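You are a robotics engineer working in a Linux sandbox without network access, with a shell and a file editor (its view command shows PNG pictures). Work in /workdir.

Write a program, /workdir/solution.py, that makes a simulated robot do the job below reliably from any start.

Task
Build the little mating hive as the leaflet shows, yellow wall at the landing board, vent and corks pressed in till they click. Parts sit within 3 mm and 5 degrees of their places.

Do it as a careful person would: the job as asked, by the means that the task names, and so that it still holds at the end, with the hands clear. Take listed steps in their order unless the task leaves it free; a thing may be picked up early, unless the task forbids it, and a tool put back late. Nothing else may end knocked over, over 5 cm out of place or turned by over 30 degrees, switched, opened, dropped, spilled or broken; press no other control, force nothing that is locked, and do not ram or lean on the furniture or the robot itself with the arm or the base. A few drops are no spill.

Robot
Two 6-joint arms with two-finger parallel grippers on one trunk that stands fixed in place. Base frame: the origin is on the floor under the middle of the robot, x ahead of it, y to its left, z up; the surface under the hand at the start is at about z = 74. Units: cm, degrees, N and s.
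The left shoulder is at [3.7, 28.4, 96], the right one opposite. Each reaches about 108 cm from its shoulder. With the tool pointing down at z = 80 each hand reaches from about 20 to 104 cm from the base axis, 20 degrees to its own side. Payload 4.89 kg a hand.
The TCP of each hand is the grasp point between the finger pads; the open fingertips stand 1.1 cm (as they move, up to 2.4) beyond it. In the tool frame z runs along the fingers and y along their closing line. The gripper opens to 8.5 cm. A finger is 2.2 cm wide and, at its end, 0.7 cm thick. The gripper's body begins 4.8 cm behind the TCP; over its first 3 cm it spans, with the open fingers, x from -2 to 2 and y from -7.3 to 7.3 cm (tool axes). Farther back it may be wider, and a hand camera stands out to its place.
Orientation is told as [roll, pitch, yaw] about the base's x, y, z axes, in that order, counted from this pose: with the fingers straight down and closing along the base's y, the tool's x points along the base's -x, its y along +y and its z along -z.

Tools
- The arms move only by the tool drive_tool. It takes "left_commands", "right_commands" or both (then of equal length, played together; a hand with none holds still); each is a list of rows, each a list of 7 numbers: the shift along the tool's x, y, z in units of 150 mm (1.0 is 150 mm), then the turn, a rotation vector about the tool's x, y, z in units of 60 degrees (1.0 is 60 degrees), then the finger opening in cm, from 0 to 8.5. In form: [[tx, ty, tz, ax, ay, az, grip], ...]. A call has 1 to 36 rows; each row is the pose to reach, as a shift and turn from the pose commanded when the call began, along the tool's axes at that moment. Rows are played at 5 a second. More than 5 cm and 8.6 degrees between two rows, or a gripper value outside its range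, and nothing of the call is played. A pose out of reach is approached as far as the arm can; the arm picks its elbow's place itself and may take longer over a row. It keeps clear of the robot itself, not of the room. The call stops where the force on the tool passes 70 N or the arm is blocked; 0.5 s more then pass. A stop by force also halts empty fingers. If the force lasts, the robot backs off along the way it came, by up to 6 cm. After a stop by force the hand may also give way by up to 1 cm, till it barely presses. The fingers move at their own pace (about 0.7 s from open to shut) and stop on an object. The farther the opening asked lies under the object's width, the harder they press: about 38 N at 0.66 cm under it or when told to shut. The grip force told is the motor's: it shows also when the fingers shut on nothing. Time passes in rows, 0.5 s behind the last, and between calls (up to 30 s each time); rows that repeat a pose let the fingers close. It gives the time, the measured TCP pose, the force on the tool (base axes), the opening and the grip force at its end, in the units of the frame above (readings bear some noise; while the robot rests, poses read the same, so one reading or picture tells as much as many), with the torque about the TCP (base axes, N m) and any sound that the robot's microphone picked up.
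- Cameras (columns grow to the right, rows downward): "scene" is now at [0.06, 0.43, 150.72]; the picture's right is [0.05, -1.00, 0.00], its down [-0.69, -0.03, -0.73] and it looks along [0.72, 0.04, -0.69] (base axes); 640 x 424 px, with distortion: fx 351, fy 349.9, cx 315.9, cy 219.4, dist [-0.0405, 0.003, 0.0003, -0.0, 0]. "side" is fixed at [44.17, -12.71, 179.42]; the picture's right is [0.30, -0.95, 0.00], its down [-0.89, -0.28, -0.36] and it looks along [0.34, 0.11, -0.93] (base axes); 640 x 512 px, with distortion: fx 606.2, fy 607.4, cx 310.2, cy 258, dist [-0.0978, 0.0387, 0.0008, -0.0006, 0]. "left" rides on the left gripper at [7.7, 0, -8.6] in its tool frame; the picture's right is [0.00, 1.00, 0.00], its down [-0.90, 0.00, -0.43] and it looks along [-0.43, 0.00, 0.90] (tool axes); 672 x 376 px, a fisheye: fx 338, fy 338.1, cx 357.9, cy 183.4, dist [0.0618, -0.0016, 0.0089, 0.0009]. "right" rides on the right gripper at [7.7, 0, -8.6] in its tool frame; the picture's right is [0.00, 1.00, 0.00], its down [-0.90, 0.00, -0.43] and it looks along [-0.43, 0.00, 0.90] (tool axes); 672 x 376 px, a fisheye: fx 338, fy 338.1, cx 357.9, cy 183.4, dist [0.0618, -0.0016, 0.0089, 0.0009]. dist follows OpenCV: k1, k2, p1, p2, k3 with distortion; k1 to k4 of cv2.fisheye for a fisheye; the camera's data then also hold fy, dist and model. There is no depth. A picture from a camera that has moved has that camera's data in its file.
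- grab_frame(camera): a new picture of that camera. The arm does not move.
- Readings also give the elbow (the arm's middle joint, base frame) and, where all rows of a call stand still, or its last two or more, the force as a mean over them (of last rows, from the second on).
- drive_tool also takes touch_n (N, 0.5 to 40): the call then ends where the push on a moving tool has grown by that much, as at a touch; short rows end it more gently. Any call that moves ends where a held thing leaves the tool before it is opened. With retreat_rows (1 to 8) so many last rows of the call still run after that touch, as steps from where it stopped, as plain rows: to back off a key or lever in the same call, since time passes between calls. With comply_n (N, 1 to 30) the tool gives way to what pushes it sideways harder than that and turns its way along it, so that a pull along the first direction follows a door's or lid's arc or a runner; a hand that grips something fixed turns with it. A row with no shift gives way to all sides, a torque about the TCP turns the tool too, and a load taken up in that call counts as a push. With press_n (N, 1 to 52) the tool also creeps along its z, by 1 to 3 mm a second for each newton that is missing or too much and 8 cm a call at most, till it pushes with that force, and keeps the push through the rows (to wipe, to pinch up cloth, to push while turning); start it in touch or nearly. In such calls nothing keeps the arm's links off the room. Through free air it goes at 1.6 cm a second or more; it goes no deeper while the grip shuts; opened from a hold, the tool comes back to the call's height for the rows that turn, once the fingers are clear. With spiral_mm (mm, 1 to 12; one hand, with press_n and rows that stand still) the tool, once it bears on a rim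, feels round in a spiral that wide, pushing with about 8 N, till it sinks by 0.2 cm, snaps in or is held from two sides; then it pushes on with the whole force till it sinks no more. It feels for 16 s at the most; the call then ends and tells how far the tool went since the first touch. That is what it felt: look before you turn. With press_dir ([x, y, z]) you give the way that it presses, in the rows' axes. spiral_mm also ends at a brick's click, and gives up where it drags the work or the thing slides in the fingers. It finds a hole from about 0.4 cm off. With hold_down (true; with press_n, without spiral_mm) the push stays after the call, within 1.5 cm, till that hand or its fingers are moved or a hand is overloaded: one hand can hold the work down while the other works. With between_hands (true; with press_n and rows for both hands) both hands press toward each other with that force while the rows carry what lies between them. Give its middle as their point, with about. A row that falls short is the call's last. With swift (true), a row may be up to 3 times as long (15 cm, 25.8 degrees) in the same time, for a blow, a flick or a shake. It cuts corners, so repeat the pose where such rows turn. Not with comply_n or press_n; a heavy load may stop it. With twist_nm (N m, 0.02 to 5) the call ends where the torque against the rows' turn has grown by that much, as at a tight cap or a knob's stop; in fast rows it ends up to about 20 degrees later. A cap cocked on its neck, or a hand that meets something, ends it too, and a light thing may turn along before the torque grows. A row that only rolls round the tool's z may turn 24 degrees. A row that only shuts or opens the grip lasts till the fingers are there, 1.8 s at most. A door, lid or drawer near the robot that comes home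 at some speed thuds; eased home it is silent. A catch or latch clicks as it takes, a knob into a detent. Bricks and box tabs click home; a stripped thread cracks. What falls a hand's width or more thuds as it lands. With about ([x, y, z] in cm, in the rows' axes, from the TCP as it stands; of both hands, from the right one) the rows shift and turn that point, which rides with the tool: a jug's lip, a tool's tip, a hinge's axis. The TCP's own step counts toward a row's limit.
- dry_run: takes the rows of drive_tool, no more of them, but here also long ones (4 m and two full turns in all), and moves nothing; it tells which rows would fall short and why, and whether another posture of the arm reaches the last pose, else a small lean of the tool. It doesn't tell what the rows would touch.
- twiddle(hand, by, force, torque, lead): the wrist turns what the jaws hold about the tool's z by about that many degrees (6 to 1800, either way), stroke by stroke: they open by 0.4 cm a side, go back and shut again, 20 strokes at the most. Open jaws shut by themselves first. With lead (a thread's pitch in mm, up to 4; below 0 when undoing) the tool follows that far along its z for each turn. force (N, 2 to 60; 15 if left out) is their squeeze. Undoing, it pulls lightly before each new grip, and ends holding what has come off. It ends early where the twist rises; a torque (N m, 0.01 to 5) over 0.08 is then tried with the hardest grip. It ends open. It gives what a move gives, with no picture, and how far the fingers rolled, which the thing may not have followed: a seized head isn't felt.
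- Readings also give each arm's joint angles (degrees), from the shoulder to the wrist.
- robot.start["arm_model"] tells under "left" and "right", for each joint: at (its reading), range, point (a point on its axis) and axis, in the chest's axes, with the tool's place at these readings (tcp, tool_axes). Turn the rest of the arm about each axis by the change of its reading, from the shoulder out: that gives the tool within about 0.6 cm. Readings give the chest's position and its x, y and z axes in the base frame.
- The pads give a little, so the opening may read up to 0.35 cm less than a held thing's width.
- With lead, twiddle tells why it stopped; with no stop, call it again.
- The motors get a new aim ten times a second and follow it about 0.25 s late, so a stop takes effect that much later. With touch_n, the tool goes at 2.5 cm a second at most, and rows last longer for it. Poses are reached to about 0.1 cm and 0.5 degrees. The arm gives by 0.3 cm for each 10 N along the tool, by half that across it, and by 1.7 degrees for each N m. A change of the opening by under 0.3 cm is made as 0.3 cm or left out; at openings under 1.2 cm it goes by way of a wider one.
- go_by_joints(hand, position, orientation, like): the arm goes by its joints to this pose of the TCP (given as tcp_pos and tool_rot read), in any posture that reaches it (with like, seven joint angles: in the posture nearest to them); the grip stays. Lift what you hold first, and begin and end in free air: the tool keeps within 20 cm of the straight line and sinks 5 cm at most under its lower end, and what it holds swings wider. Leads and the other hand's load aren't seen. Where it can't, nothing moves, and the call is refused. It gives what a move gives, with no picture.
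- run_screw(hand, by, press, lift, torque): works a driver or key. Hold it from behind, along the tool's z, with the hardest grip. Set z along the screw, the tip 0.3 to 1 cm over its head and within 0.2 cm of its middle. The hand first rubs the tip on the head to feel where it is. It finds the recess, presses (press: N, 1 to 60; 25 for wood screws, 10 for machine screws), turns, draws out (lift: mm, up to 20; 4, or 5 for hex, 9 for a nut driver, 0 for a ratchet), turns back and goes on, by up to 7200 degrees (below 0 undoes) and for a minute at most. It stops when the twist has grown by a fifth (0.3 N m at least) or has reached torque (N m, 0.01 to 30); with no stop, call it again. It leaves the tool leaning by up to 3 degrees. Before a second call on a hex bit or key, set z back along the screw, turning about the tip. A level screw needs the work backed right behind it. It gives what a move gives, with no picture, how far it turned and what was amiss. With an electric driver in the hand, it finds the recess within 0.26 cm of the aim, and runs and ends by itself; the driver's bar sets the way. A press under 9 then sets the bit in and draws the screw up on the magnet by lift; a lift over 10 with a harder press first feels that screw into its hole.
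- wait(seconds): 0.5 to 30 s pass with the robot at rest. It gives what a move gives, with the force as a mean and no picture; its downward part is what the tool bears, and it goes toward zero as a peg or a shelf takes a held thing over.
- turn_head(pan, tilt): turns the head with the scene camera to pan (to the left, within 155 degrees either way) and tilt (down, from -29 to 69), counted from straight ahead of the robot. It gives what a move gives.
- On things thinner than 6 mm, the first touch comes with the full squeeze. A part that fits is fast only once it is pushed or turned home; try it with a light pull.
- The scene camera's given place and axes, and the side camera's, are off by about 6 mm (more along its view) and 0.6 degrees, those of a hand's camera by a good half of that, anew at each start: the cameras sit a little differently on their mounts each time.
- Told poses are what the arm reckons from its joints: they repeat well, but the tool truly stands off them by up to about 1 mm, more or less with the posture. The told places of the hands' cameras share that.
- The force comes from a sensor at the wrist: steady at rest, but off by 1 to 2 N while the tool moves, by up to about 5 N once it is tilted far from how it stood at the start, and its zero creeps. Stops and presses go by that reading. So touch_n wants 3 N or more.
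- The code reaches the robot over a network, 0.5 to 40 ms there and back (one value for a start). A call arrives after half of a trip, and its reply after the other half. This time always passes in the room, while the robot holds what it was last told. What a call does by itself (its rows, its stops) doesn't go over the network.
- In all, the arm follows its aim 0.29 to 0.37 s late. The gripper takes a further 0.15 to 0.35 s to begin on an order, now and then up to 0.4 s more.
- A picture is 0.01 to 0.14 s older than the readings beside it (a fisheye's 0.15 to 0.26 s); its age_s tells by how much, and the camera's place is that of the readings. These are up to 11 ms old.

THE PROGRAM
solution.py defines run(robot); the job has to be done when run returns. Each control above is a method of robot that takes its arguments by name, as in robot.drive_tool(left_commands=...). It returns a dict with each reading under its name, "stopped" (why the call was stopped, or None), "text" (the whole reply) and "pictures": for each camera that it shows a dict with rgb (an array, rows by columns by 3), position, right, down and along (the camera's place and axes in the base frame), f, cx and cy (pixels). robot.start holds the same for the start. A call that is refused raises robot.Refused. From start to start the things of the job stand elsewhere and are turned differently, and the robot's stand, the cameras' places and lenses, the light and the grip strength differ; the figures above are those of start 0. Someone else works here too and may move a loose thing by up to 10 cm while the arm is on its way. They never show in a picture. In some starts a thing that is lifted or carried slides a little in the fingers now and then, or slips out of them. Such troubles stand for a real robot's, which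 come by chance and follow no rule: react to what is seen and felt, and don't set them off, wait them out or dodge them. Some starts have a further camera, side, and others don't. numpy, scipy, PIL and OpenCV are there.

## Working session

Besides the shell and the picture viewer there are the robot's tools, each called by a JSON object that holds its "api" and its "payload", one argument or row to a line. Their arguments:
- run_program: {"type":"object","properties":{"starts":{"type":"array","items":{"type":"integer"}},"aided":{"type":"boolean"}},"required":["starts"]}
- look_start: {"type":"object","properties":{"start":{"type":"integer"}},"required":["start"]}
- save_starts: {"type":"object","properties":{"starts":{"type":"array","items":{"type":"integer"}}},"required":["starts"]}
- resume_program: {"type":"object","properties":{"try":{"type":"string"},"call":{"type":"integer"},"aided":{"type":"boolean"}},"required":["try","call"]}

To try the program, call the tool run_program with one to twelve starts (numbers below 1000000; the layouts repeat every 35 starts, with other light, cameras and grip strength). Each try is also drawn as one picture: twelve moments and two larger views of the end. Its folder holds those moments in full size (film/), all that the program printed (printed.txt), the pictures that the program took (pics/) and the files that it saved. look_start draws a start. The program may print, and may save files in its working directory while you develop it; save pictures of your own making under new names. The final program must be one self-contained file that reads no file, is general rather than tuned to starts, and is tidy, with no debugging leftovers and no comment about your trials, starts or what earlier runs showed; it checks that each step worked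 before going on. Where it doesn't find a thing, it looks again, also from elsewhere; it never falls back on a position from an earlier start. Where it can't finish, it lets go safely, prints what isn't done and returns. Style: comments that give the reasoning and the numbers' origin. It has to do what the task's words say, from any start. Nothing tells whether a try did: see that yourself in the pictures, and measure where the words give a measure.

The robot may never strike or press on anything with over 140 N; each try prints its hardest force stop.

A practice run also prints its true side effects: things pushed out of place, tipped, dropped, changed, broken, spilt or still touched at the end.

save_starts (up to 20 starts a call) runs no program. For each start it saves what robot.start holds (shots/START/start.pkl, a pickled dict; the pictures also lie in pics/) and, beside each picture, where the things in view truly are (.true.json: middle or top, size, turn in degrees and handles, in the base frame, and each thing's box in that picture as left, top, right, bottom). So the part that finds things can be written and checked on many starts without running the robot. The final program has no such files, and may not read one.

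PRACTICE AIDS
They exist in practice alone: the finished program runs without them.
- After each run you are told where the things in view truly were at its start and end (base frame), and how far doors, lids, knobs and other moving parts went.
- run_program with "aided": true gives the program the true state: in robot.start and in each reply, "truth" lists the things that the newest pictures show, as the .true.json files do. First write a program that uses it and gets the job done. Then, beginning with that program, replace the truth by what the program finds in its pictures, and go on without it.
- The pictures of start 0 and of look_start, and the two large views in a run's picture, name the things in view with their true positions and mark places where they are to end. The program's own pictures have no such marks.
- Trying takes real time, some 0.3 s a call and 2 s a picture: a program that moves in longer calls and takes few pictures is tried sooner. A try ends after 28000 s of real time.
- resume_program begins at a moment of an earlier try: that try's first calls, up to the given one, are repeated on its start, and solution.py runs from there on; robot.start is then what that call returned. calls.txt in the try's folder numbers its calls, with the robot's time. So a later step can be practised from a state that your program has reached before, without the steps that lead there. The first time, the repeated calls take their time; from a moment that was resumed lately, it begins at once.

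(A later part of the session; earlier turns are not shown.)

```bash
cd /workdir && cat src/40_vision.py src/50_finding.py
```

```text
# ---------------------------------------------------------------- pictures

class View:
    """One picture of a hand's fisheye camera, with the tools' poses at that moment."""

    def __init__(self, arm, picture, arms):
        self.arm, self.gap, self.picture = arm, arm.gap, picture
        self.tools = {each: each.pose for each in arms}
        self.hands = joined([solids(arm.pose, hand_boxes(arm.gap)[:-1])]
                            + [arm_solids(other.side, other.pose, other.gap) for other in arms if other is not arm])
        self.mount = np.zeros(6)            # how this one picture is off, beyond the camera's mount
        self.image = cv2.GaussianBlur(picture['rgb'].astype(np.float32), (0, 0), 0.6)
        self.told = frame(*picture['position'])
        axes = np.stack([picture['right'], picture['down'], picture['along']], 1)
        self.told[:3, :3] = Rotation.from_matrix(axes).as_matrix()

    def camera(self):
        return self.told @ screw(self.arm.mount + self.mount)

    def pixels(self, points):
        """Projects points that are given in the camera's frame."""
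        lens = self.picture
        radius = np.maximum(norm(points[..., :2]), 1e-9)
        angle = np.arctan2(radius, points[..., 2])
        scale = angle * np.polyval([*lens['dist'][::-1], 1], angle ** 2) / radius
        return points[..., :2] * scale[..., None] * [lens['f'], lens['fy']] + [lens['cx'], lens['cy']]

    def project(self, points):
        return self.pixels(carry(inverse(self.camera()), points))

    def inside(self, pixels, margin=6):
        return ((pixels > margin) & (pixels < np.array(self.image.shape[1::-1]) - 1 - margin)).all(-1)

    def rays(self, pixels):
        """The directions in the base frame in which some pixels look."""
        lens = self.picture
        flat = (pixels - [lens['cx'], lens['cy']]) / [lens['f'], lens['fy']]
        angle = norm(flat)
        for _ in range(5):
            angle = norm(flat) / np.polyval([*lens['dist'][::-1], 1], angle ** 2)
        return np.dstack([unit(flat) * np.sin(angle)[..., None], np.cos(angle)]) @ self.camera()[:3, :3].T

    def depth_map(self, rows):
        """For each pixel, the distance to the nearest of the solids, their outlines widened by a few pixels."""
        height, width = self.image.shape[:2]
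        rays = self.rays(np.stack(np.meshgrid(np.arange(1, width, 3), np.arange(1, height, 3)), -1))
        found = depths(self.camera()[:3, 3], rays.reshape(-1, 3), rows).reshape(rays.shape[:2])
        return cv2.resize(cv2.erode(found.astype(np.float32), np.ones((3, 3))), (width, height), interpolation=cv2.INTER_NEAREST)


def sample(image, pixels, method=cv2.INTER_LINEAR):
    return cv2.remap(image, pixels.astype(np.float32), None, method)


def visible_edges(view, part, others):
    """The edge samples of a part that the view shows, each with a weight."""
    pose, eye = part.seen_from(view), view.camera()[:3, 3]
    place, along, one, other = part.shape.edges.transpose(1, 0, 2)
    to_eye = unit(carry(inverse(pose), eye) - place)
    facing = np.stack([dot(to_eye, one), dot(to_eye, other)])
    points = carry(pose, place)
    shown = np.where(dot(one, other) > 0.5, facing.prod(0) < 0, facing.max(0) > 0.1)
    index = np.nonzero(shown & (abs(dot(to_eye, along)) < 0.93) & view.inside(view.project(points)))[0]
    outside = carry(pose, place + 0.07 * (one + other))
    index = index[~hidden(eye, outside[index], joined([solids(pose, part.shape.opaque), others]))]
    # An outline shows better than a crease between two faces of one colour.
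    return part.shape.edges[index], np.where(facing.min(0)[index] < 0, 1.0, 0.5)


def measure_edges(view, pose, edges, reach):
    """Looks across each edge sample for the nearest clear change of colour, up to reach pixels away.

    Gives the offsets found, their contrasts, the samples' places in the camera's frame and by how
    many pixels an offset changes for each cm that such a place moves.
    """
    relative = inverse(view.camera()) @ pose
    place = carry(relative, edges[:, 0])
    along = edges[:, 1] @ relative[:3, :3].T
    across = unit(np.cross(place, along))
    pixel = view.pixels(place)
    tangent = unit(view.pixels(place + 0.01 * along) - pixel)
    normal = tangent[:, ::-1] * [1, -1]
    slope = across * dot(view.pixels(place + 0.01 * across) - pixel, normal)[:, None] / 0.01
    steps = np.arange(-reach - 1, reach + 1.01, 0.5)
    track = pixel[:, None] + steps[:, None] * normal[:, None]
    profile = sum(sample(view.image, track + k * tangent[:, None], cv2.INTER_CUBIC) for k in (-1.5, 0, 1.5)) / 3
    change = np.sqrt(np.mean((profile[:, 2:] - profile[:, :-2]) ** 2, 2))
    before, here, after = change[:, :-2], change[:, 1:-1], change[:, 2:]
    peaks = np.where((here > before) & (here >= after), here, 0)
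    best = (np.arange(len(pixel)), (peaks * np.exp(-(steps[2:-2] / reach) ** 2)).argmax(1))
    offset = steps[2:-2][best[1]] + np.clip(
        0.25 * (before - after)[best] / np.minimum((before - 2 * here + after)[best], -1e-6), -0.25, 0.25)
    # A camera's blur spreads light into the dark, so a clear edge shows 0.3 pixels toward its dark side.
    first, last = (profile.mean(2)[best[0], np.clip(best[1] + 2 + k, 0, len(steps) - 1)] for k in (-4, 4))
    return offset - 0.3 * np.clip(3 * (first - last) / (first + last + 1), -1, 1), peaks[best], place, slope


def doubt(*sizes, about=np.eye(4)):
    """How far off a pose may be: three shifts and three turns, along the axes of a frame within the part."""
    axes, lever = about[:3, :3], np.radians(np.cross(about[:3, 3], about[:3, :3].T).T)
    return np.block([[axes, lever], [0 * axes, axes]]) * sizes


STANDING = doubt(0.7, 0.7, 0.05, 0.05, 0.05, 5.0)
EXACT = doubt(*[0.005] * 6)
MOUNT_DOUBT = doubt(0.3, 0.3, 0.3, 0.25, 0.25, 0.25)        # a camera on its mount, as the task gives it


def fit(views, doubts, scenery, cameras=(), reaches=(6, 4, 2.5, 1.5), means=None):
    """Moves parts until their edges lie on the pictures' edges: robust least squares, coarse to fine.

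    doubts maps each part to how far off its present pose (or the one in means) may be.  scenery(view, part)
    gives the solids that may hide it.  The mounts of the given cameras (arms or single views) are fitted as well.
    """
    parts = list(doubts)
    starts = means or [part.pose for part in parts]
    spreads = block_diag(*doubts.values(), *[MOUNT_DOUBT] * len(cameras))
    prior = inverse(spreads @ spreads.T)
    sights = []
    for view, (slot, part) in itertools.product(views, enumerate(parts)):
        if part.name != 'pads' or part.arm is view.arm:
            edges, weights = visible_edges(view, part, scenery(view, part))
            if len(edges):
                sights.append((view, slot, edges, weights))
    if not sights:
        for part in parts:
            part.support = part.hits = 0.0
        return
    for reach in reaches:
        terms = []
        for view, slot, edges, weights in sights:
            pose = parts[slot].seen_from(view)
            offset, contrast, place, slope = measure_edges(view, pose, edges, reach)
            own = slope @ (inverse(view.camera()) @ pose)[:3, :3]
            rows, columns = np.hstack([own, np.radians(np.cross(edges[:, 0], own))]), np.arange(6) + 6 * slot
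            for index, camera in enumerate(cameras, len(parts)):
                if camera in (view, view.arm):
                    rows = np.hstack([rows, -slope, -np.radians(np.cross(place, slope))])
                    columns = np.r_[columns, np.arange(6) + 6 * index]
            terms.append((rows, columns, offset, weights * np.clip((contrast - 2) / 12, 0, 1)))
        moved = np.concatenate([between(start, part.pose) for start, part in zip(starts, parts)] + [each.mount for each in cameras])
        step = np.zeros(len(prior))
        for _ in range(6):
            normal, pull = prior.copy(), -prior @ moved
            for rows, columns, offset, weight in terms:
                weighted = rows.T * weight / (1 + ((offset - rows @ step[columns]) / (0.3 * reach)) ** 2)
                normal[np.ix_(columns, columns)] += weighted @ rows
                pull[columns] += weighted @ offset
            step = np.linalg.solve(normal, pull)
        for part, motion in zip(parts, step.reshape(-1, 6)):
            part.pose = part.pose @ screw(motion)
        for camera, motion in zip(cameras, step.reshape(-1, 6)[len(parts):]):
            camera.mount = camera.mount + motion
    found, expected = np.zeros((2, len(parts)))
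    for (_, slot, _, weights), (rows, columns, offset, weight) in zip(sights, terms):
        found[slot] += weight @ np.exp(-(offset - rows @ step[columns]) ** 2)
        expected[slot] += weights.sum()
    for part, hits, total in zip(parts, found, expected):
        part.support, part.hits = hits / (total + 10), hits             # a handful of samples proves nothing


# ---------------------------------------------------------------- finding things

def pads(arm, gap):
    """The open pads as a part: those of their edges that stand out clearly in the arm's own camera."""
    inner, tip = gap / 2 - 0.045, fingertip(gap) + 0.055
    shape = Shape(mirrored(-1.1, 1.1, inner, inner + 0.69, tip - 3.85, tip, xs=(1,)), spacing=0.15)
    (x, y, z), way = shape.edges[:, 0].T, abs(shape.edges[:, 1]).argmax(1)
    inside = abs(y) < inner + 0.1
    shape.edges = shape.edges[(way == 2) & (z < tip - 0.45) & ((x < 0) == inside)
                              | (way == 0) & (abs(x) < 0.6) & (z > tip - 0.1) & inside
                              | (way == 1) & (x > 0) & (z < tip - 1) & ~inside]
    return Part('pads', np.eye(4), shape, arm)


def slants(image, blur):
    """The direction of the colour change at each pixel as cosine and sine of twice its angle.

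    Their length levels off at 1 for clear edges, so that no single strong edge outweighs the rest.
    """
    across, down = (cv2.Sobel(image, cv2.CV_32F, *order, scale=1 / 8) for order in ((1, 0), (0, 1)))
    parts = cv2.GaussianBlur(np.dstack([dot(across, across) - dot(down, down), 2 * dot(across, down)]), (0, 0), blur)
    return parts / (norm(parts) + 100)[..., None]


def contrasts(view, directions, poses, edges):
    """For each pose of a body, at how many of its edge samples the colour changes right across the edge."""
    relative = inverse(view.camera()) @ poses
    place = edges[:, 0] @ relative[:, :3, :3].transpose(0, 2, 1) + relative[:, None, :3, 3]
    pixel = view.pixels(place)
    tangent = unit(view.pixels(place + 0.01 * edges[:, 1] @ relative[:, :3, :3].transpose(0, 2, 1)) - pixel)
    seen = sample(directions, pixel)
    return -np.sum(seen[..., 0] * (tangent[..., 0] ** 2 - tangent[..., 1] ** 2) + seen[..., 1] * 2 * tangent.prod(-1), 1)


def locate(views, part, spread, scenery, tries=4000):
    """Like fit, for one part that may be farther off than its edges lie apart: tries many poses first."""
    poses = screws(np.random.default_rng(0).uniform(-1, 1, (max(1, tries), 6)) @ spread.T)
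    scores = np.zeros(len(poses))
    for view in views:
        edges, _ = visible_edges(view, part, scenery(view, part))
        if len(edges):
            stride = 1 + len(edges) * len(views) // 200
            scores += stride * contrasts(view, slants(view.image, 1.5), part.seen_from(view) @ poses, edges[::stride])
    start, results = part.pose, []
    for pose in [np.eye(4), *poses[np.argsort(-scores)[:min(4, tries)]]]:
        part.pose = start @ pose
        fit(views, {part: spread}, scenery, means=[start])
        results.append((part.support, part.hits, part.pose))
    part.support, part.hits, part.pose = max(results, key=lambda result: result[0] * result[1])


def find_mount(arm, views):
    """Finds how the camera sits on its mount from where its own fingers show.

    The fingers stand still in all pictures, so the mean picture shows them against a blur.
    """
    fingers, steps = pads(arm, views[0].gap), np.arange(-1.1, 1.11, 0.1)
    shifts = np.array(list(itertools.product(steps, repeat=3)))
    poses = shifted(np.tile(views[0].tools[arm], (len(shifts), 1, 1)), -shifts @ views[0].told[:3, :3].T)
    arm.mount = np.zeros(6)
    scores = contrasts(views[0], slants(np.mean([view.image for view in views], 0), 1.0), poses, fingers.shape.edges)
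    # A pad has several parallel edges, so the fit starts from a number of good shifts that lie apart.
    results = []
    for _ in range(10):
        start = shifts[scores.argmax()]
        scores[norm(shifts - start) < 0.25] = -np.inf
        arm.mount = np.r_[start, 0, 0, 0]
        fit(views, {fingers: EXACT}, lambda view, part: joined([]), [arm], reaches=(3, 2, 1.5, 1.5))
        results.append((fingers.support, arm.mount))
    fingers.support, arm.mount = max(results, key=lambda result: result[0])
    return fingers


# Ranges of log(red / green) and log(green / blue), both counted from the table's, and of brightness.
COLOURS = {
    'table': ((-0.08, 0.2), (-0.1, 0.2), (40, 145)), 'pale': ((-0.5, -0.07), (-0.5, 0.1), (110, 255)),
    'yellow': ((-0.45, 0.05), (0.18, 2.0), (90, 255)), 'green': ((-1.3, -0.5), (-0.25, 0.4), (30, 255)),
    'blue': ((-1.2, -0.35), (-1.2, -0.5), (30, 255)),
}
PAINT = {'yellow wall': 'yellow', 'excluder': 'green', 'vent': 'blue'}      # all other parts are pale on top
CELL = 0.3                                  # a chart's cell


def hues(image):
    return -np.diff(np.log(image + 8), axis=-1)


def find_cast(views):
    """The table's hue in a camera: it is the brown that fills most of a picture from above."""
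    pixels = np.vstack([view.image[::4, ::4].reshape(-1, 3) for view in views])
    brown = ((hues(pixels) > 0.15) & (hues(pixels) < 0.7)).all(1) & (pixels.mean(1) < 140)
    return np.median(hues(pixels[brown]), 0)


def likeness(image, colour, cast):
    """1 where a pixel has the colour, fading to 0 just outside its ranges."""
    values = *np.moveaxis(hues(image) - cast, -1, 0), image.mean(-1)
    beyond = [np.maximum(low - value, value - high) / soft
              for value, (low, high), soft in zip(values, COLOURS[colour], (0.06, 0.15, 30))]
    return np.clip(1 - np.max(beyond, 0), 0, 1)


class Chart:
    """What some views show on level planes.  What truly lies in a plane shows alike in all of them."""

    def __init__(self, views, low, high, covers):
        self.views = views
        self.cells = np.stack(np.meshgrid(*(np.arange(a, b, CELL) for a, b in zip(low, high))), -1)
        self.depth_maps = [view.depth_map(covers(view)) for view in views]
        self.layers = {}

    def projections(self, height):
        """Each view's picture laid onto the plane, with a weight that prefers near, steep views."""
        points = np.dstack([self.cells, np.full(self.cells.shape[:2], height)])
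        for view, depth_map in zip(self.views, self.depth_maps):
            pixels, sight = view.project(points), view.camera()[:3, 3] - points
            clear = view.inside(pixels) & (sample(depth_map, pixels, cv2.INTER_NEAREST) > norm(sight) - 0.4)
            weight = clear * np.clip(unit(sight)[..., 2] * 25 / norm(sight), 0, 1) ** 2
            yield view, sample(cv2.GaussianBlur(view.image, (0, 0), 0.8), pixels), weight.astype(np.float32)

    def layer(self, height, colour):
        """Edge directions (two channels) and the colour's likeness in one plane."""
        key = round(height, 1), colour
        if key not in self.layers:
            total, weights = 0, 0.02
            for view, image, weight in self.projections(height):
                total = total + np.dstack([slants(image, 0.6), likeness(image, colour, view.arm.cast)]) * weight[..., None]
                weights = weights + weight
            self.layers[key] = np.ascontiguousarray(np.moveaxis(total, -1, 0) / weights, np.float32)
        return self.layers[key]

    def candidates(self, shape, colour, rest):
        """Scores and poses at which a shape's upper faces fit, best first.  rest is its pose at x = y = yaw = 0."""
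        place = carry(rest, shape.edges[:, 0])
        along, one, other = (shape.edges[:, k] @ rest[:3, :3].T for k in (1, 2, 3))
        upper = np.nonzero((np.maximum(one[:, 2], other[:, 2]) > 0.9)
                           & ~hidden(np.array([0, 0, 1e3]), place + 0.07 * (one + other), solids(rest, shape.opaque)))[0]
        upper = upper[np.unique(np.linspace(0, len(upper) - 1, 70).astype(int))]
        place, along, outward = place[upper], along[upper], (one + other)[upper]
        radius, place[:, 2] = norm(place[:, :2]).max(), place[:, 2].round(1)
        border = int((radius + 2) / CELL) + 2
        layers = {z: np.pad(self.layer(z, tint), ((0, 0), (border, border), (border, border)))
                  for z, tint in [(z, colour) for z in np.unique(place[:, 2])] + [(TABLE, 'table')]}
        rows, columns = self.cells.shape[:2]

        def window(point, channel):
            column, row = np.round(point[:2] / CELL).astype(int) + border
            return layers[point[2].round(1)][channel, row:row + rows, column:column + columns]

        # Much looks like a small part; the true one has the table round it.
        ring = [carry(frame(z=TABLE, yaw=angle), [radius + 1.5, 0, 0]) for angle in range(0, 360, 20)]
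        apart = 0.3 + 0.7 * np.mean([window(point, 2) for point in ring], 0) if radius < 4 else 1
        found = []
        # Neighbouring yaws move the part's far end by two cells; a round part needs one yaw.
        yaws = 1 if shape.round and rest[2, 2] > 0.9 else max(72, int(np.pi * radius / CELL))
        for yaw in np.linspace(0, 360, yaws, endpoint=False):
            turn = frame(yaw=yaw)
            edge, tint = np.zeros((2, rows, columns), np.float32)
            for point, way, out in zip(carry(turn, place), carry(turn, along), carry(turn, outward)):
                cv2.scaleAdd(window(point, 0), way[1] ** 2 - way[0] ** 2, edge, edge)
                cv2.scaleAdd(window(point, 1), -2 * way[0] * way[1], edge, edge)
                tint += window(point - out * [0.25, 0.25, 0], 2)
            score = apart * edge * tint / len(place) ** 2
            peaks = np.argwhere((score == cv2.dilate(score, np.ones((5, 5)))) & (score > 0.4 * score.max()) & (score > 0.03))
            found += [(score[row, column], *self.cells[row, column], yaw) for row, column in peaks]
        tried = []
        for score, x, y, yaw in sorted(found, reverse=True)[:3000]:
            if all(np.hypot(x - a, y - b) > 1.5 or abs(wrap(yaw - c)) > 25 for a, b, c in tried):
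                tried.append((x, y, yaw))
                yield score, frame(x, y, 0, yaw) @ rest
```

```bash
cd /workdir && cat src/55_space.py src/60_bench.py
```

```text
def products(first, second):
    """The six numbers of the symmetric product of two vectors, scaled so that dot products of them are true."""
    return (first[..., [0, 1, 2, 0, 0, 1]] * second[..., [0, 1, 2, 1, 2, 2]]
            + second[..., [0, 1, 2, 0, 0, 1]] * first[..., [0, 1, 2, 1, 2, 2]]) * np.float32([0.5] * 3 + [0.5 ** 0.5] * 3)


def along_line(points, ways):
    """Frames at some points whose x axes run along the given ways."""
    side = unit(np.cross(ways, [0.36, 0.48, 0.8]))
    poses = np.tile(np.eye(4), (len(points), 1, 1))
    poses[:, :3] = np.stack([ways, side, np.cross(ways, side), points], -1)
    return poses


class Space:
    """The edges that some views show in a block of space over the table, apart from those of known things.

    An edge through a point has to run along the picture's edge in every view.  So each cell sums a quadratic
    form over the views, which tells for any direction how well an edge that runs that way would fit.
    """

    def __init__(self, bench, views, low, high, colour):
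        # The tallest that a fallen part gets is a frame standing on the hive.
        self.low = np.array([*low, TABLE + 0.1])
        cells = np.stack(np.meshgrid(*(np.arange(a, b, CELL, dtype=np.float32) for a, b in zip(self.low, [*high, TABLE + 21])),
                                     indexing='ij'), -1)
        points = cells.reshape(len(cells), -1, 3)
        known, middle = bench.standing(core=True), [*(low + high) / 2, TABLE]
        total, weights = np.zeros((*points.shape[:2], 7), np.float32), 0.8
        for view in views:
            rays = view.rays(np.dstack(np.indices(view.image.shape[:2])[::-1]))
            right, down = unit(np.gradient(rays, axis=1)), unit(np.gradient(rays, axis=0))
            # The blur keeps an edge from falling between the cells.
            slant = slants(view.image, max(0.8, 0.35 * CELL * view.picture['f'] / norm(middle - view.camera()[:3, 3])))
            forms = -slant[..., :1] * (products(right, right) - products(down, down)) - 2 * slant[..., 1:] * products(right, down)
            unexplained = np.ones(view.image.shape[:2], np.float32)
            for part in bench.parts:
                edges, _ = visible_edges(view, part, bench.scenery(view, part))
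                ends = view.project(carry(part.seen_from(view), edges[:, :1] + edges[:, 1:2] * [[-0.2], [0.2]]))
                cv2.polylines(unexplained, ends.round().astype(np.int32), False, 0, 3)
            pixels, distance = view.project(points), norm(points - view.camera()[:3, 3])
            clear = view.inside(pixels) & (sample(view.depth_map(joined([bench.covers(view), known])), pixels, cv2.INTER_NEAREST) > distance - 0.6)
            weight = clear * sample(unexplained, pixels)
            layers = np.dstack([forms, likeness(view.image, colour, view.arm.cast)]).astype(np.float32)
            total += np.dstack([sample(layers[..., :4], pixels), sample(layers[..., 4:], pixels)]) * weight[..., None]
            weights = weights + weight
        self.field = (total / weights[..., None]).reshape(*cells.shape[:3], 7)
        self.field[[0, -1]] = self.field[:, [0, -1]] = self.field[:, :, [0, -1]] = 0
        for row in joined([known, bench.foreign]):
            half = row[3:6] @ abs(row[6:].reshape(3, 3)) + CELL
            block = tuple(slice(a, b) for a, b in zip(self.index(row[:3] - half), np.add(self.index(row[:3] + half), 1)))
            self.field[block][(abs((cells[block] - row[:3]) @ row[6:].reshape(3, 3).T) < row[3:6] + 0.2).all(-1)] = 0

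    def index(self, points):
        cells = np.clip(((points - self.low) / CELL).round().astype(int), 0, np.array(self.field.shape[:3]) - 1)
        return tuple(np.moveaxis(cells, -1, 0))

    def scores(self, poses, edges):
        """How well a body's edge samples fit, for each of its poses."""
        turned = poses[:, :3, :3].transpose(0, 2, 1).astype(np.float32)
        ways = edges[:, 1].astype(np.float32) @ turned
        found = self.field[self.index(edges[:, 0] @ turned + poses[:, None, :3, 3])]
        return np.mean(dot(found[..., :6], products(ways, ways)) * (0.3 + found[..., 6]), 1)

    def lines(self, count):
        """Frames that lie along the clearest straight edges."""
        strength = norm(self.field[..., :6]) * (0.3 + self.field[..., 6])
        best = np.unravel_index(np.argpartition(-strength.ravel(), 20000)[:20000], strength.shape)
        forms = (self.field[best][:, :6] / ([1] * 3 + [2 ** 0.5] * 3))[:, [[0, 3, 4], [3, 1, 5], [4, 5, 2]]]
        lines = along_line(self.low + CELL * np.transpose(best), np.linalg.eigh(forms)[1][..., 2])
        scores = self.scores(lines, np.array([[[x, 0, 0], [1, 0, 0]] for x in np.linspace(-0.9, 0.9, 7)]))
        for _ in range(count):
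            line = lines[scores.argmax()]
            offsets = carry(inverse(line), lines[:, :3, 3])
            scores[(norm(offsets[:, 1:]) < 0.6) & (abs(offsets[:, 0]) < 6)] = -1
            yield line

    def candidates(self, shape):
        """Poses at which a shape fits, best first: each of its edges is laid along each line and rolled about it."""
        random = np.random.default_rng(0)
        sharp = shape.edges[dot(shape.edges[:, 2], shape.edges[:, 3]) < 0.5]
        few, many = (random.permutation(sharp)[:count] for count in (50, 150))
        anchors = inverse(along_line(many[:, 0], many[:, 1] * random.choice([-1, 1], (len(many), 1))))
        layings = (screws(np.outer(np.arange(0, 360, 4), np.eye(6)[3]))[:, None] @ anchors).reshape(-1, 4, 4)
        middle, found = frame(*shape.middle), []
        for line in self.lines(40):
            poses = line @ layings
            poses = poses[np.argsort(-self.scores(poses, few))[:12]]
            for step in (0.8, 0.6, 0.4, 0.25, 0.15):
                nudges = screws(random.normal(size=(80, 6)) * step * ([0.6] * 3 + [40 / shape.radius] * 3) * (random.random((80, 6)) < 0.5))
                tries = np.concatenate([poses[:, None], poses[:, None] @ middle @ nudges @ inverse(middle)], 1)
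                scores = self.scores(tries.reshape(-1, 4, 4), many).reshape(len(poses), -1)
                poses = tries[np.arange(len(poses)), scores.argmax(1)]
            found += zip(scores.max(1), poses)
        tried = []
        for _, pose in sorted(found, key=lambda candidate: -candidate[0]):
            # Poses count as the same if they agree in the middle and in the way that the thinnest side faces.
            place, facing = carry(pose, shape.middle), pose[:3, (shape.high - shape.low).argmin()]
            if all(norm(place - other) > 1 or abs(facing @ way) < 0.95 for other, way in tried):
                tried.append((place, facing))
                yield pose


# ---------------------------------------------------------------- what stands on the table

# The leaflet's parts, those first that are hardest to mistake for another.
BILL = ['roof', 'floor', 'crown board', 'feeder', 'yellow wall', 'excluder', *['frame'] * 4, 'white wall',
        'end wall', 'end wall', 'gate', 'vent', 'cork', 'cork']
AREA = (45, -70), (112, 85)                 # the part of the room that the hands can work in


def rest_pose(name):
    return frame(z=TABLE - (RACKS[name][0][0][2] if name in RACKS else 0))


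def squared(shape, pose):
    """A pose turned about the shape's middle until the axis that is nearest to the vertical stands vertical."""
    up = pose[:3, abs(pose[2, :3]).argmax()]
    middle, axis = frame(*carry(pose, shape.middle)), np.cross(up * np.sign(up[2]), [0, 0, 1])
    return middle @ screw([0, 0, 0, *unit(axis) * np.degrees(np.arcsin(norm(axis)))]) @ inverse(middle) @ pose


def distinct(guesses, distance):
    """Those guesses that lie apart from all before them."""
    return [there for index, there in enumerate(guesses)
            if all(norm(there.middle() - other.middle()) > distance for other in guesses[:index])]


class Bench:
    """The parts, their racks and whatever else is in the way."""

    def __init__(self):
        self.parts, self.racks = [], {}
        self.foreign = joined([])
        self.margins = np.full((1, 1), np.inf)      # how far each cell of the area lies inside the table's edge
        self.front = AREA[0][0]                     # x of the table's edge toward the robot

    def named(self, *names):
        return [part for part in self.parts if part.name in names]

    def nearest(self, name, pose):
        return min(self.named(name), key=lambda part: norm(part.pose[:3, 3] - pose[:3, 3]), default=None)

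    def standing(self, but=(), core=False):
        """The solids of the racks and of the parts that no hand holds."""
        return joined([solids(part.pose, part.shape.opaque if core else part.shape.boxes)
                       for part in self.parts if not part.arm and part not in but] + list(self.racks.values()))

    def obstacles(self, but=()):
        top = solids(np.eye(4), [box(self.front - 0.3, 150, -150, 150, TABLE - 10, TABLE)])
        return joined([self.standing(but), self.foreign, top])

    def covers(self, view, but=()):
        return joined([view.hands] + [solids(part.seen_from(view), part.shape.opaque)
                                      for part in self.parts if part.arm and part not in but])

    def scenery(self, view, part):
        """What may hide a part in a view."""
        if part.name == 'pads':
            return joined([])
        return joined([self.covers(view, [part]), self.standing([part], core=True)])

    def chart(self, views, area=AREA, but=()):
        return Chart(views, *area, lambda view: joined([self.covers(view), self.standing(but, core=True)]))

    def find(self, name, shape, chart, rest, but=()):
        """The best place for such a part that no known part takes, or None if nothing looks like it."""
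        taken = self.standing(but, core=True)

        def scenery(view, part):
            rack = solids(part.pose, RACKS[name] if rest[2, 2] > 0.9 and rest[2, 3] > TABLE else [])
            return joined([self.covers(view), taken, rack])

        vacant = (found for found in chart.candidates(shape, PAINT.get(name, 'pale'), rest)
                  if self.room(found[1][:2, 3]) > 1 and clearance(solids(found[1], shape.opaque), taken) > -0.3)
        merits = {}
        for score, pose in itertools.islice(vacant, 16):
            part = Part(name, pose, shape)
            fit(chart.views, {part: STANDING}, scenery)
            LOG.append('%d/%d/%d'%(100*score,100*part.support,part.hits))
            # Half of a long wall's upper edges are those of its notches, which show little contrast.
            if score * part.support > (0.1 if name in ('yellow wall', 'white wall') else 0.22):
                merits[part] = score * part.merit()
        best = max(merits, key=merits.get, default=None)
        if best:
            locate(chart.views, best, STANDING, scenery)
            best.pose = slid(rest, best.pose)
        return best if best and best.support > 0.4 else None

    def follow(self, views, part, spread=None, tries=4000):
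        """Fits a part that rests near where it was last seen: it may have slid and turned on its support."""
        before, spins = part.pose, part.shape.round and abs(part.pose[2, 2]) > 0.999
        if spread is None:
            spread = doubt(0.6, 0.6, 0.06, 0.1, 0.1, 0.1 if spins else 3, about=inverse(before) @ frame(*part.middle()))
        locate(views, part, spread, self.scenery, tries)
        part.pose = slid(before, part.pose)

    def fallen_guesses(self, name, views, area, hints):
        """Guesses at a part that may lie any way up: first those that lie square on something, then those that lean."""
        shape, others = SHAPES[name], self.obstacles()

        def guess(pose):
            there, turn = Part(name, pose), 30 / shape.radius
            for _ in range(2):
                fit(views, {there: doubt(0.5, 0.5, 0.5, turn, turn, turn, about=frame(*shape.middle))}, self.scenery, reaches=(6, 3, 1.5))
            return there

        def possible(pose, slack):
            return abs(clearance(solids(pose, shape.opaque), others)) < slack and self.room(carry(pose, shape.middle)) > 0

        poses = (pose for pose in Space(self, views, *area, PAINT.get(name, 'pale')).candidates(shape) if possible(pose, 1.2))
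        rough = distinct(sorted(map(guess, [*hints, *itertools.islice(poses, 8)]), key=Part.merit, reverse=True), 1.0)
        leaning = sorted((guess(there.pose @ turn) for there in rough[:3] for turn in shape.look_alikes()), key=Part.merit)
        leaning, square = [there for there in leaning if possible(there.pose, 0.7)][-12:], []
        for there in leaning:
            pose = squared(shape, there.pose)
            if np.radians(norm(between(pose, there.pose)[3:])) * shape.radius < 0.8:
                lying = shape.on_table(pose)
                square.append(Part(name, lying if pose[2, 3] - lying[2, 3] < 0.4 else pose))
                self.follow(views, square[-1], tries=0)
        return square, leaning

    def guesses(self, part, views, area, places):
        """Where a lost part may be, the likeliest first: at one of some places, upright within an area, or fallen there."""
        chart, standing = self.chart(views, area), [Part(part.name, place, part.shape) for place in places]
        for there, place in zip(standing, places):
            fit(views, {there: doubt(0.2, 0.1, 0.03, 0.3, 0.3, 0.5)}, self.scenery, reaches=(4, 2.5, 1.5))
            there.pose = slid(place, there.pose)
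        for rest in [frame(z=TABLE)] + [rest_pose(part.name)] * (part.name in RACKS):
            standing += filter(None, [self.find(part.name, part.shape, chart, rest)])
        hints = [there.pose for there in standing if there.support > 0.25]
        square, leaning = ([], []) if part.name == 'floor' else self.fallen_guesses(part.name, views, area, hints)
        # The more a pose is free to move, the more edges it finds anywhere.
        ranked = [(there.merit() * bonus, there) for group, bonus in ((standing, 1.15), (square, 1.12), (leaning, 1)) for there in group]
        return [there for _, there in sorted(ranked, key=lambda guess: -guess[0])]

    def missing(self):
        return [name for index, name in enumerate(BILL) if BILL[:index].count(name) >= len(self.named(name))]

    def take_stock(self, views, fingers):
        """Finds the parts that are still missing, and fits all parts and the cameras' mounts together.

        Large parts come first: they tell the mounts' turn and what is hidden, which sharpens the chart for the rest.
        """
        for wanted in (BILL[:4], BILL[:13], BILL):
            chart = self.chart(views)
            for name in filter(wanted.__contains__, self.missing()):
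                LOG.append('\n'+name)
                part = self.find(name, SHAPES[name], chart, rest_pose(name))
                if part:
                    self.parts.append(part)
                    if name in RACKS:
                        self.racks[part] = solids(part.pose, RACKS[name])
            doubts = {**{part: STANDING for part in self.parts}, **{part: EXACT for part in fingers}}
            fit(views, doubts, self.scenery, [part.arm for part in fingers], reaches=(5, 3, 2, 1.5, 1.5))
            for part in self.parts:
                part.pose = part.home = slid(rest_pose(part.name), part.pose)
            self.map_table(self.chart(views))

    def map_table(self, chart):
        """Maps the table, and what stands on it that is no known part."""
        votes, sights = 0, 0
        for view, image, weight in chart.projections(TABLE):
            votes, sights = votes + weight * likeness(image, 'table', view.arm.cast), sights + weight
        seen, share = sights > 0.02, votes / (sights + 1e-6)
        # The table is the convex outline of the largest patch that the views agree on and of the parts.
        agreed = cv2.morphologyEx(np.uint8(seen & (share > 0.6)), cv2.MORPH_OPEN, np.ones((5, 5)))
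        patch = max(cv2.findContours(agreed, cv2.RETR_EXTERNAL, cv2.CHAIN_APPROX_SIMPLE)[0], key=cv2.contourArea)[:, 0]
        outline = np.vstack([patch, *[(part.pose[:2, 3] - AREA[0]) / CELL for part in self.parts]])
        table = cv2.fillConvexPoly(np.zeros_like(agreed), cv2.convexHull(outline.astype(np.int32)), 1)
        self.margins = cv2.distanceTransform(table, cv2.DIST_L2, 5) * CELL
        self.front = AREA[0][0] + CELL * np.median(table[table.any(1)].argmax(1))
        strange = cv2.morphologyEx(np.uint8(seen & (share < 0.15) & (self.margins > 1.5)), cv2.MORPH_OPEN, np.ones((5, 5)))
        # Each foreign thing counts as twice as tall as it is wide, up to the leaflets' 28 cm, in strips 3 cm wide.
        count, labels, stats, _ = cv2.connectedComponentsWithStats(strange)
        blocks = []
        for label, row in itertools.product(range(1, count), range(0, len(labels), 10)):
            cells = chart.cells[row:row + 10][labels[row:row + 10] == label]
            height = min(28, 2 * CELL * np.sqrt(stats[label, cv2.CC_STAT_AREA]))
            if len(cells):
                blocks.append([[*cells.min(0), TABLE], [*cells.max(0), TABLE + height]])
        self.foreign = solids(np.eye(4), blocks)

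    def room(self, points):
        """How far points lie inside the table's edge."""
        cell = np.clip((np.asarray(points)[..., :2] - AREA[0]) / CELL, 0, np.array(self.margins.shape[::-1]) - 1).astype(int)
        return self.margins[cell[..., 1], cell[..., 0]]
```

```bash
cd /workdir && cat src/70_planning.py
```

```text
# ---------------------------------------------------------------- planning

SIDES = ('left', 'right')
PARKED = {'left': tool(38, 54, 108), 'right': tool(38, -54, 108)}

# How each part is held: its width there, the opening on the way in and on letting go, the lowest
# height that the pads may reach, and the places (x, y) and tool yaws to choose from.  The depths
# follow from the room beside the part in its rack and in the hive.
ACROSS, ALONG, ANY = (0, 180), (90, -90), range(0, 360, 30)
HOLDS = {
    'floor': (2.25, 4.4, 4.4, 11.35, [(x, y) for x in (-10.475, 10.475) for y in (-5.675, 5.675)], ALONG),
    'vent': (1.6, 3.8, 3.0, 1.0, [(0, 0)], ANY),
    'end wall': (1.0, 3.0, 2.6, 6.4, [(0, 0), (-2, 0), (2, 0)], ACROSS),
    'yellow wall': (1.0, 3.0, 2.6, 6.4, [(0, 0), (-3.5, 0), (3.5, 0)], ACROSS),
    'white wall': (1.0, 3.0, 2.6, 6.4, [(0, 0), (-3.5, 0), (3.5, 0)], ACROSS),
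    'gate': (5.4, 7.0, 6.2, 3.7, [(0, 0)], ALONG),
    'feeder': (1.0, 2.4, 1.8, 8.2, [(0, 0)], ACROSS),
    'excluder': (0.6, 2.8, 1.3, 8.35, [(0, 0), (-2, 0), (2, 0)], ACROSS),
    'frame': (1.7, 2.6, 2.1, 7.4, [(0, 0), (-2, 0), (2, 0)], ACROSS),
    'crown board': (1.6, 3.8, 3.0, 0.85, [(0, 0), (0, -2.5), (0, 2.5)], ALONG),
    'cork': (3.0, 5.2, 4.2, 0.72, [(0, 0)], ANY),
    'roof': (1.7, 3.9, 3.2, 3.95, [(0, 0), (-2, 0), (2, 0)], ACROSS),
}
# Where the fingers have no room at the very end, a part that is guided by then is let go a little early.
DROPS = {'frame': (0, 0.25, 0.5), 'excluder': (0, 0.25, 0.5), 'gate': (2.3,)}


class Grip:
    """A way to hold a part: the tool's pose in the part's frame, and the openings that go with it."""

    def __init__(self, pose, width, opening, release, cost):
        self.pose, self.width, self.opening, self.release, self.cost = pose, width, opening, release, cost

    def backed(self, pose, distance):
        """Where the hand is, so far before it takes hold or after it has let go."""
        return raised(pose, distance)


@functools.cache
def grips(name, fine=False):
    """All ways to hold a part.  A tilt about the closing line lengthens the reach, but upright is best."""
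    width, opening, release, lowest, places, yaws = HOLDS[name]
    tilts = (17,) if name == 'gate' else range(-45, 46, 3 if fine else 15)
    # The posts stand over a wall's ends by 0.5 cm; the hand keeps another 0.6 off them for feeling its way in.
    half = SHAPES[name].high[0]
    posts = mirrored(half - 1.1, half + 1.5, -1.2, 1.2, 0, POST_TOP - DECK, ys=(1,)) if name.endswith('wall') else []
    found = []
    for (x, y), yaw, tilt in itertools.product(places, range(0, 360, 5) if fine and yaws is ANY else yaws, tilts):
        tips = tool(x, y, lowest + 1.1 * abs(np.sin(np.radians(tilt))), yaw, tilt)
        if name == 'gate':
            # No finger fits between gate and wall: the pads take its edges, flush with its inner face.
            tips = tips @ frame(x=1.1 - 0.13)
        pose = tips @ frame(z=-fingertip(width))
        if (clearance(solids(pose, hand_boxes(opening)[2:]), solids(np.eye(4), SHAPES[name].boxes)) > 0.02
                and clearance(solids(pose, hand_boxes(width)), solids(np.eye(4), posts)) > 0):
            off_middle = 0 if name == 'floor' else np.hypot(x, y)
            found.append(Grip(pose, width, opening, release, (tilt / 20) ** 2 + 0.3 * off_middle))
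    return found


def turns(name):
    """The turns about the vertical that leave a part the same."""
    yaws = ANY if SHAPES[name].round else (0,) if name in ('floor', 'yellow wall', 'white wall') else ACROSS
    return np.array([frame(yaw=yaw) for yaw in yaws])


def strain(side, poses, height):
    """A cost for reaching poses and the ones so much higher: 0 when easy, infinite when out of reach."""
    spare = np.minimum(spare_reach(side, poses), spare_reach(side, raised(poses, height)))
    return np.where(spare > 0, np.maximum(0, 1 - spare / 5), np.inf)


def lift_for(part):
    """How far a part has to rise straight up to be out of its rack."""
    return max(3.0, RACKS[part.name][-1][1][2] + 1.3) if part.name in RACKS else 3.0


def hover_for(name, seat):
    """How far over its seat a part is lined up."""
    return ENTRIES[name][0] + 1.6 - seat[2, 3]


def hand_room(side, pose, gap, obstacles, height):
    """The least room round a hand that comes straight down to a pose from so much higher."""
    return min(clearance(arm_solids(side, raised(pose, step), gap), obstacles) for step in np.linspace(0, height, 4))


class Plan:
    """Which arm takes a part how, and where the part ends."""

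    def __init__(self, side, grip, turn, drop, cost):
        self.side, self.grip, self.turn, self.drop, self.cost = side, grip, turn, drop, cost


def takings(part, obstacles):
    """The arms and grips with which a part can be taken where it stands, with their costs.

    At the end of the reach or in a tight corner, only a grip between the usual ones may fit.
    """
    options = []
    for choice in (grips(part.name), grips(part.name, fine=True)):
        poses = part.pose @ np.array([grip.pose for grip in choice])
        for side in SIDES:
            for grip, pose, cost in zip(choice, poses, strain(side, poses, max(lift_for(part), 5.0))):
                room = hand_room(side, pose, grip.opening, obstacles, 6.0) if cost < np.inf else 0
                if room > 0.08:
                    options.append((grip.cost + cost + max(0, 0.5 - room), side, grip))
        if options:
            break
    return options


def plans(part, target, hover, obstacles):
    """Ways to bring a part to a target, the best first."""
    variants, ranked = turns(part.name), []
    for cost, side, grip in takings(part, obstacles):
        ends = target @ variants @ grip.pose
        swing = 1 - ends[:, :3, 1] @ (part.pose @ grip.pose)[:3, 1]
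        costs = cost + strain(side, ends, hover + 1) + 0.1 * swing + abs(posture(side, ends)[1]) / 600
        ranked += [(total, side, grip, turn) for total, turn in zip(costs, variants) if total < np.inf]
    ranked.sort(key=lambda option: option[0])
    for batch in range(0, len(ranked), 60):
        found = []
        for cost, side, grip, turn in ranked[batch:batch + 60]:
            for drop in DROPS.get(part.name, (0,)):
                room = min(hand_room(side, raised(target @ turn @ grip.pose, drop), gap, obstacles, hover)
                           for gap in (grip.width, grip.release))
                if room > 0.06:
                    found.append(Plan(side, grip, turn, drop, cost + max(0, 0.5 - room)))
                    break
        yield from sorted(found, key=lambda plan: plan.cost)


def route(side, start, goal, gap, load, obstacles, sag=0.0, margin=1.3):
    """Rows from one pose to another that keep the hand and its load (solids in the tool frame) clear, or None.

    The way leads straight up, across and straight down; the longer ones rise higher and pull in
    toward the shoulder, where the arm has more room to turn.  On the way across, the load also
    stays clear if it hangs lower by the sag.
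    """
    def room(pose, sunk=0.0):
        bodies = [arm_solids(side, pose, gap), moved(pose, load), moved(raised(pose, -sunk), load)]
        return clearance(joined(bodies), obstacles, margin + 0.1)

    def corners(pose, height, pull):
        rises = [rise for rise in np.linspace(0, height - pose[2, 3], 12) if spare_reach(side, raised(pose, rise)) > 0]
        inward = unit(SHOULDER[:2] * [1, 1 if side == 'left' else -1] - pose[:2, 3])
        return [pose, raised(pose, max(rises, default=0)), shifted(pose, [*(pull * inward), height - pose[2, 3]])]

    @functools.cache
    def passable(first, second, need, sunk):
        poses = np.array(line(side, np.reshape(first, (4, 4)), np.reshape(second, (4, 4)), 2.0))
        return spare_reach(side, poses).min() > -0.2 and all(room(pose, sunk) > need for pose in poses)

    needs = [min(margin, room(start) - 0.1), margin, margin, margin, min(margin, room(goal) - 0.1)]
    pulls = (0, 7, 16, 28)
    for rise, one, other in sorted(itertools.product((0, 2, 4, 7, 10, 14, 19), pulls, pulls),
                                   key=lambda way: 2 * way[0] + way[1] + way[2]):
        height = max(start[2, 3], goal[2, 3]) + rise
        points = corners(start, height, one) + corners(goal, height, other)[::-1]
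        legs = [leg for leg in zip(points, points[1:], needs, (0, sag / 2, sag, sag / 2, 0)) if norm(between(*leg[:2])) > 1e-3]
        if all(passable(tuple(first.ravel()), tuple(second.ravel()), need, sunk) for first, second, need, sunk in legs):
            return [pose for first, second, *_ in legs for pose in line(side, first, second, 4.0) + [second]]
    return route(side, start, goal, gap, load, obstacles, sag - 1.5) if sag > 1 else None


def skim(side, start, goal, gap, load, obstacles):
    """Rows that carry a load toward a goal just over the table, for as far as that way is free.

    It rises by up to 3 cm over low things and ends 8 cm short of the goal.
    """
    way, rows = goal[:2, 3] - start[:2, 3], [start]
    for distance in np.arange(1.5, norm(way) - 8, 1.5):
        ahead = (shifted(start, [*distance * unit(way), rise]) for rise in (0, 1.5, 3) if start[2, 3] + rise > rows[-1][2, 3] - 0.1)
        pose = next((pose for pose in ahead if strain(side, pose, 10) < 1
                     and clearance(joined([arm_solids(side, pose, gap), moved(pose, load)]), obstacles) > 2), None)
        if pose is None:
            break
        rows += [raised(rows[-1], pose[2, 3] - rows[-1][2, 3])] * int(pose[2, 3] > rows[-1][2, 3] + 0.1) + [pose]
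    return rows[1:]


def best_plan(part, target, hover, obstacles):
    """The best way to bring a part to a target for which there is also a free route, or None."""
    for plan in itertools.islice(plans(part, target, hover, obstacles), 12):
        start = raised(part.pose @ plan.grip.pose, lift_for(part))
        goal = raised(target @ plan.turn @ plan.grip.pose, hover)
        if route(plan.side, start, goal, plan.grip.width, solids(inverse(plan.grip.pose), part.shape.boxes), obstacles):
            return plan
    return None


def target_for(name, seat, hive):
    """Where a part is brought to.  The gate keeps a little off the wall, which it would scrape on its way down."""
    return hive.pose @ frame(y=-0.7 if name == 'gate' else 0) @ seat


def footprint(rows):
    """Points 1 cm apart over the outlines of some solids, seen from above."""
    outlines = []
    for row in rows:
        ticks = [np.linspace(-half, half, int(2 * half) + 2) for half in row[3:6]]
        outlines.append(row[:3] + np.stack(np.meshgrid(*ticks), -1).reshape(-1, 3) @ row[6:].reshape(3, 3))
    return np.unique(np.vstack([np.zeros((0, 3)), *outlines])[:, :2].round(1), axis=0)


def distances(poses, shape, rows):
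    """For each of many standing poses of a shape, how far it keeps from some solids, seen from above."""
    if not len(rows):
        return np.full(len(poses), np.inf)
    own = footprint(solids(np.eye(4), shape.boxes))
    points = own @ poses[:, :2, :2].transpose(0, 2, 1) + poses[:, None, :2, 3]
    return KDTree(footprint(rows)).query(points, distance_upper_bound=20)[0].min(1)


MOVABLE = ('vent', 'cork', 'feeder')        # small things that may be set aside and stand safely anywhere
ELBOW_ROOM = 4.0                            # so far a small thing must stand from others for the hand to take it


def workable(bench, site, in_way, steps):
    """Goes through the steps in thought, with the floor at a site: can every part be brought to it?"""
    if not all(takings(part, bench.obstacles([part])) for part in in_way):
        return False
    trial, hive = copy.copy(bench), Part('floor', site, bench.named('floor')[0].shape)
    trial.parts = [part for part in bench.parts if part.name != 'floor' and part not in in_way] + [hive]
    for name, seat in steps:
        part = trial.nearest(name, site @ seat)
        if part:
            obstacles = trial.obstacles([part, *trial.named(*MOVABLE)])
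            if not (takings(part, obstacles) if name in MOVABLE else
                    best_plan(part, target_for(name, seat, hive), hover_for(name, seat), obstacles)):
                return False
            trial.parts.remove(part)
        hive.shape = hive.shape.plus(SHAPES[name], seat)
    return True


def building_sites(bench, steps):
    """Places for the floor from which every part can be reached, best first, each with the parts in its way.

    The racks lie within the right arm's reach and the covers within the left one's, and the floor
    mostly stands too far out for both; so it is moved to where the two arms' reaches overlap.
    """
    floor = bench.named('floor')[0]
    sites = np.array([floor.pose] + [frame(x, y, TABLE, yaw) for yaw in (-90, -80, -100, 0, 90, 180)
                                     for x in np.arange(55, 90, 1.0) for y in np.arange(-40, 40, 1.5)])
    plate = np.array([[x, y, 0, 1] for x in (-11.6, 11.6) for y in (-6.8, 6.8)])
    edge = bench.room((sites @ plate.T).transpose(0, 2, 1)).min(1)
    sites, edge = sites[edge > 0.9], edge[edge > 0.9]
    loose = bench.named(*MOVABLE)
    apart = distances(sites, floor.shape, joined([bench.standing([floor, *loose]), bench.foreign]))
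    # The hand is 15 cm wide where it takes the gate by its edges.
    usable = (apart > 1.0) & (distances(sites, floor.shape, joined([part.solids() for part in bench.named('gate')])) > 5.5)
    sites, cost = sites[usable], (np.maximum(0, 2.5 - edge) + np.maximum(0, 2.5 - apart))[usable] / 2
    in_way = np.array([distances(sites, floor.shape, part.solids()) < ELBOW_ROOM for part in loose]).reshape(len(loose), -1)
    cost += 1.5 * in_way.sum(0)

    def easiest(options, targets, hover):
        return np.min([np.full(len(sites), np.inf)] + [(cost + strain(side, ends @ grip.pose, hover + 1))
                                                       for cost, side, grip in options for ends in targets], 0)

    shift = norm(sites[:, :2, 3] - floor.pose[:2, 3]) + abs(wrap(heading(sites) - heading(floor.pose))) / 5
    cost += np.where(shift > 0, 1 + shift / 40 + easiest(takings(floor, bench.obstacles([floor])), [sites], 10), 0)
    built = floor.shape
    options = {part: takings(part, bench.obstacles([part, floor, *loose])) for part in bench.parts if part is not floor}
    for name, seat in steps:
        hive, hover = solids(np.eye(4), built.boxes), hover_for(name, seat)

        @functools.cache
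        def fitting(grip):
            return [seat @ turn for turn in turns(name)[::3 if SHAPES[name].round else 1]
                    if clearance(solids(raised(seat @ turn @ grip.pose, max(DROPS.get(name, (0,)))), hand_boxes(grip.release)), hive) > 0.06]

        for part in bench.named(name):
            best = np.min([np.full(len(sites), np.inf)] + [easiest([option], [sites @ end for end in fitting(option[2])], hover)
                                                           for option in options[part]], 0)
            # A small thing can be passed from one arm to the other by way of the table.
            cost += (np.minimum(best, 3) if name in MOVABLE else best) / len(bench.named(name))
        built = built.plus(SHAPES[name], seat)
    for _ in range(40):
        if not np.isfinite(cost).any():
            return
        site, blocking = sites[cost.argmin()], [part for part, blocks in zip(loose, in_way[:, cost.argmin()]) if blocks]
        if workable(bench, site, blocking, steps):
            yield site, blocking
        cost[norm(sites[:, :2, 3] - site[:2, 3]) + abs(wrap(heading(sites) - heading(site))) / 5 < 2.2] = np.inf


def spare_places(bench, part, keep_clear=joined([]), sides=SIDES):
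    """Free places on the table to set a part down, best first: near, roomy and in reach of the given arms."""
    places = np.array([frame(x, y, TABLE, yaw) for yaw in ((0,) if part.shape.round else (0, 90, 180, -90))
                       for x in np.arange(55, 92, 1.5) for y in np.arange(-60, 70, 1.5)])
    corners = np.array([[x, y, 0, 1] for x, y in itertools.product(*zip(part.shape.low[:2], part.shape.high[:2]))])
    edge = bench.room((places @ corners.T).transpose(0, 2, 1)).min(1)
    apart = distances(places, part.shape, joined([bench.standing([part]), bench.foreign, keep_clear]))
    cost = norm(places[:, :2, 3] - part.home[:2, 3]) / 30 + np.maximum(0, 7 - apart) + np.maximum(0, 7 - edge) / 2
    cost[(apart < ELBOW_ROOM - 1) | (edge < 2)] = np.inf
    strains = np.array([strain(side, places @ tool(0, 0, part.shape.high[2] + 2), 6) for side in sides])
    cost += strains.min(0) + 2 * np.minimum(strains.max(0), 1.5)
    return places[np.argsort(cost)[:np.isfinite(cost).sum()]]
```

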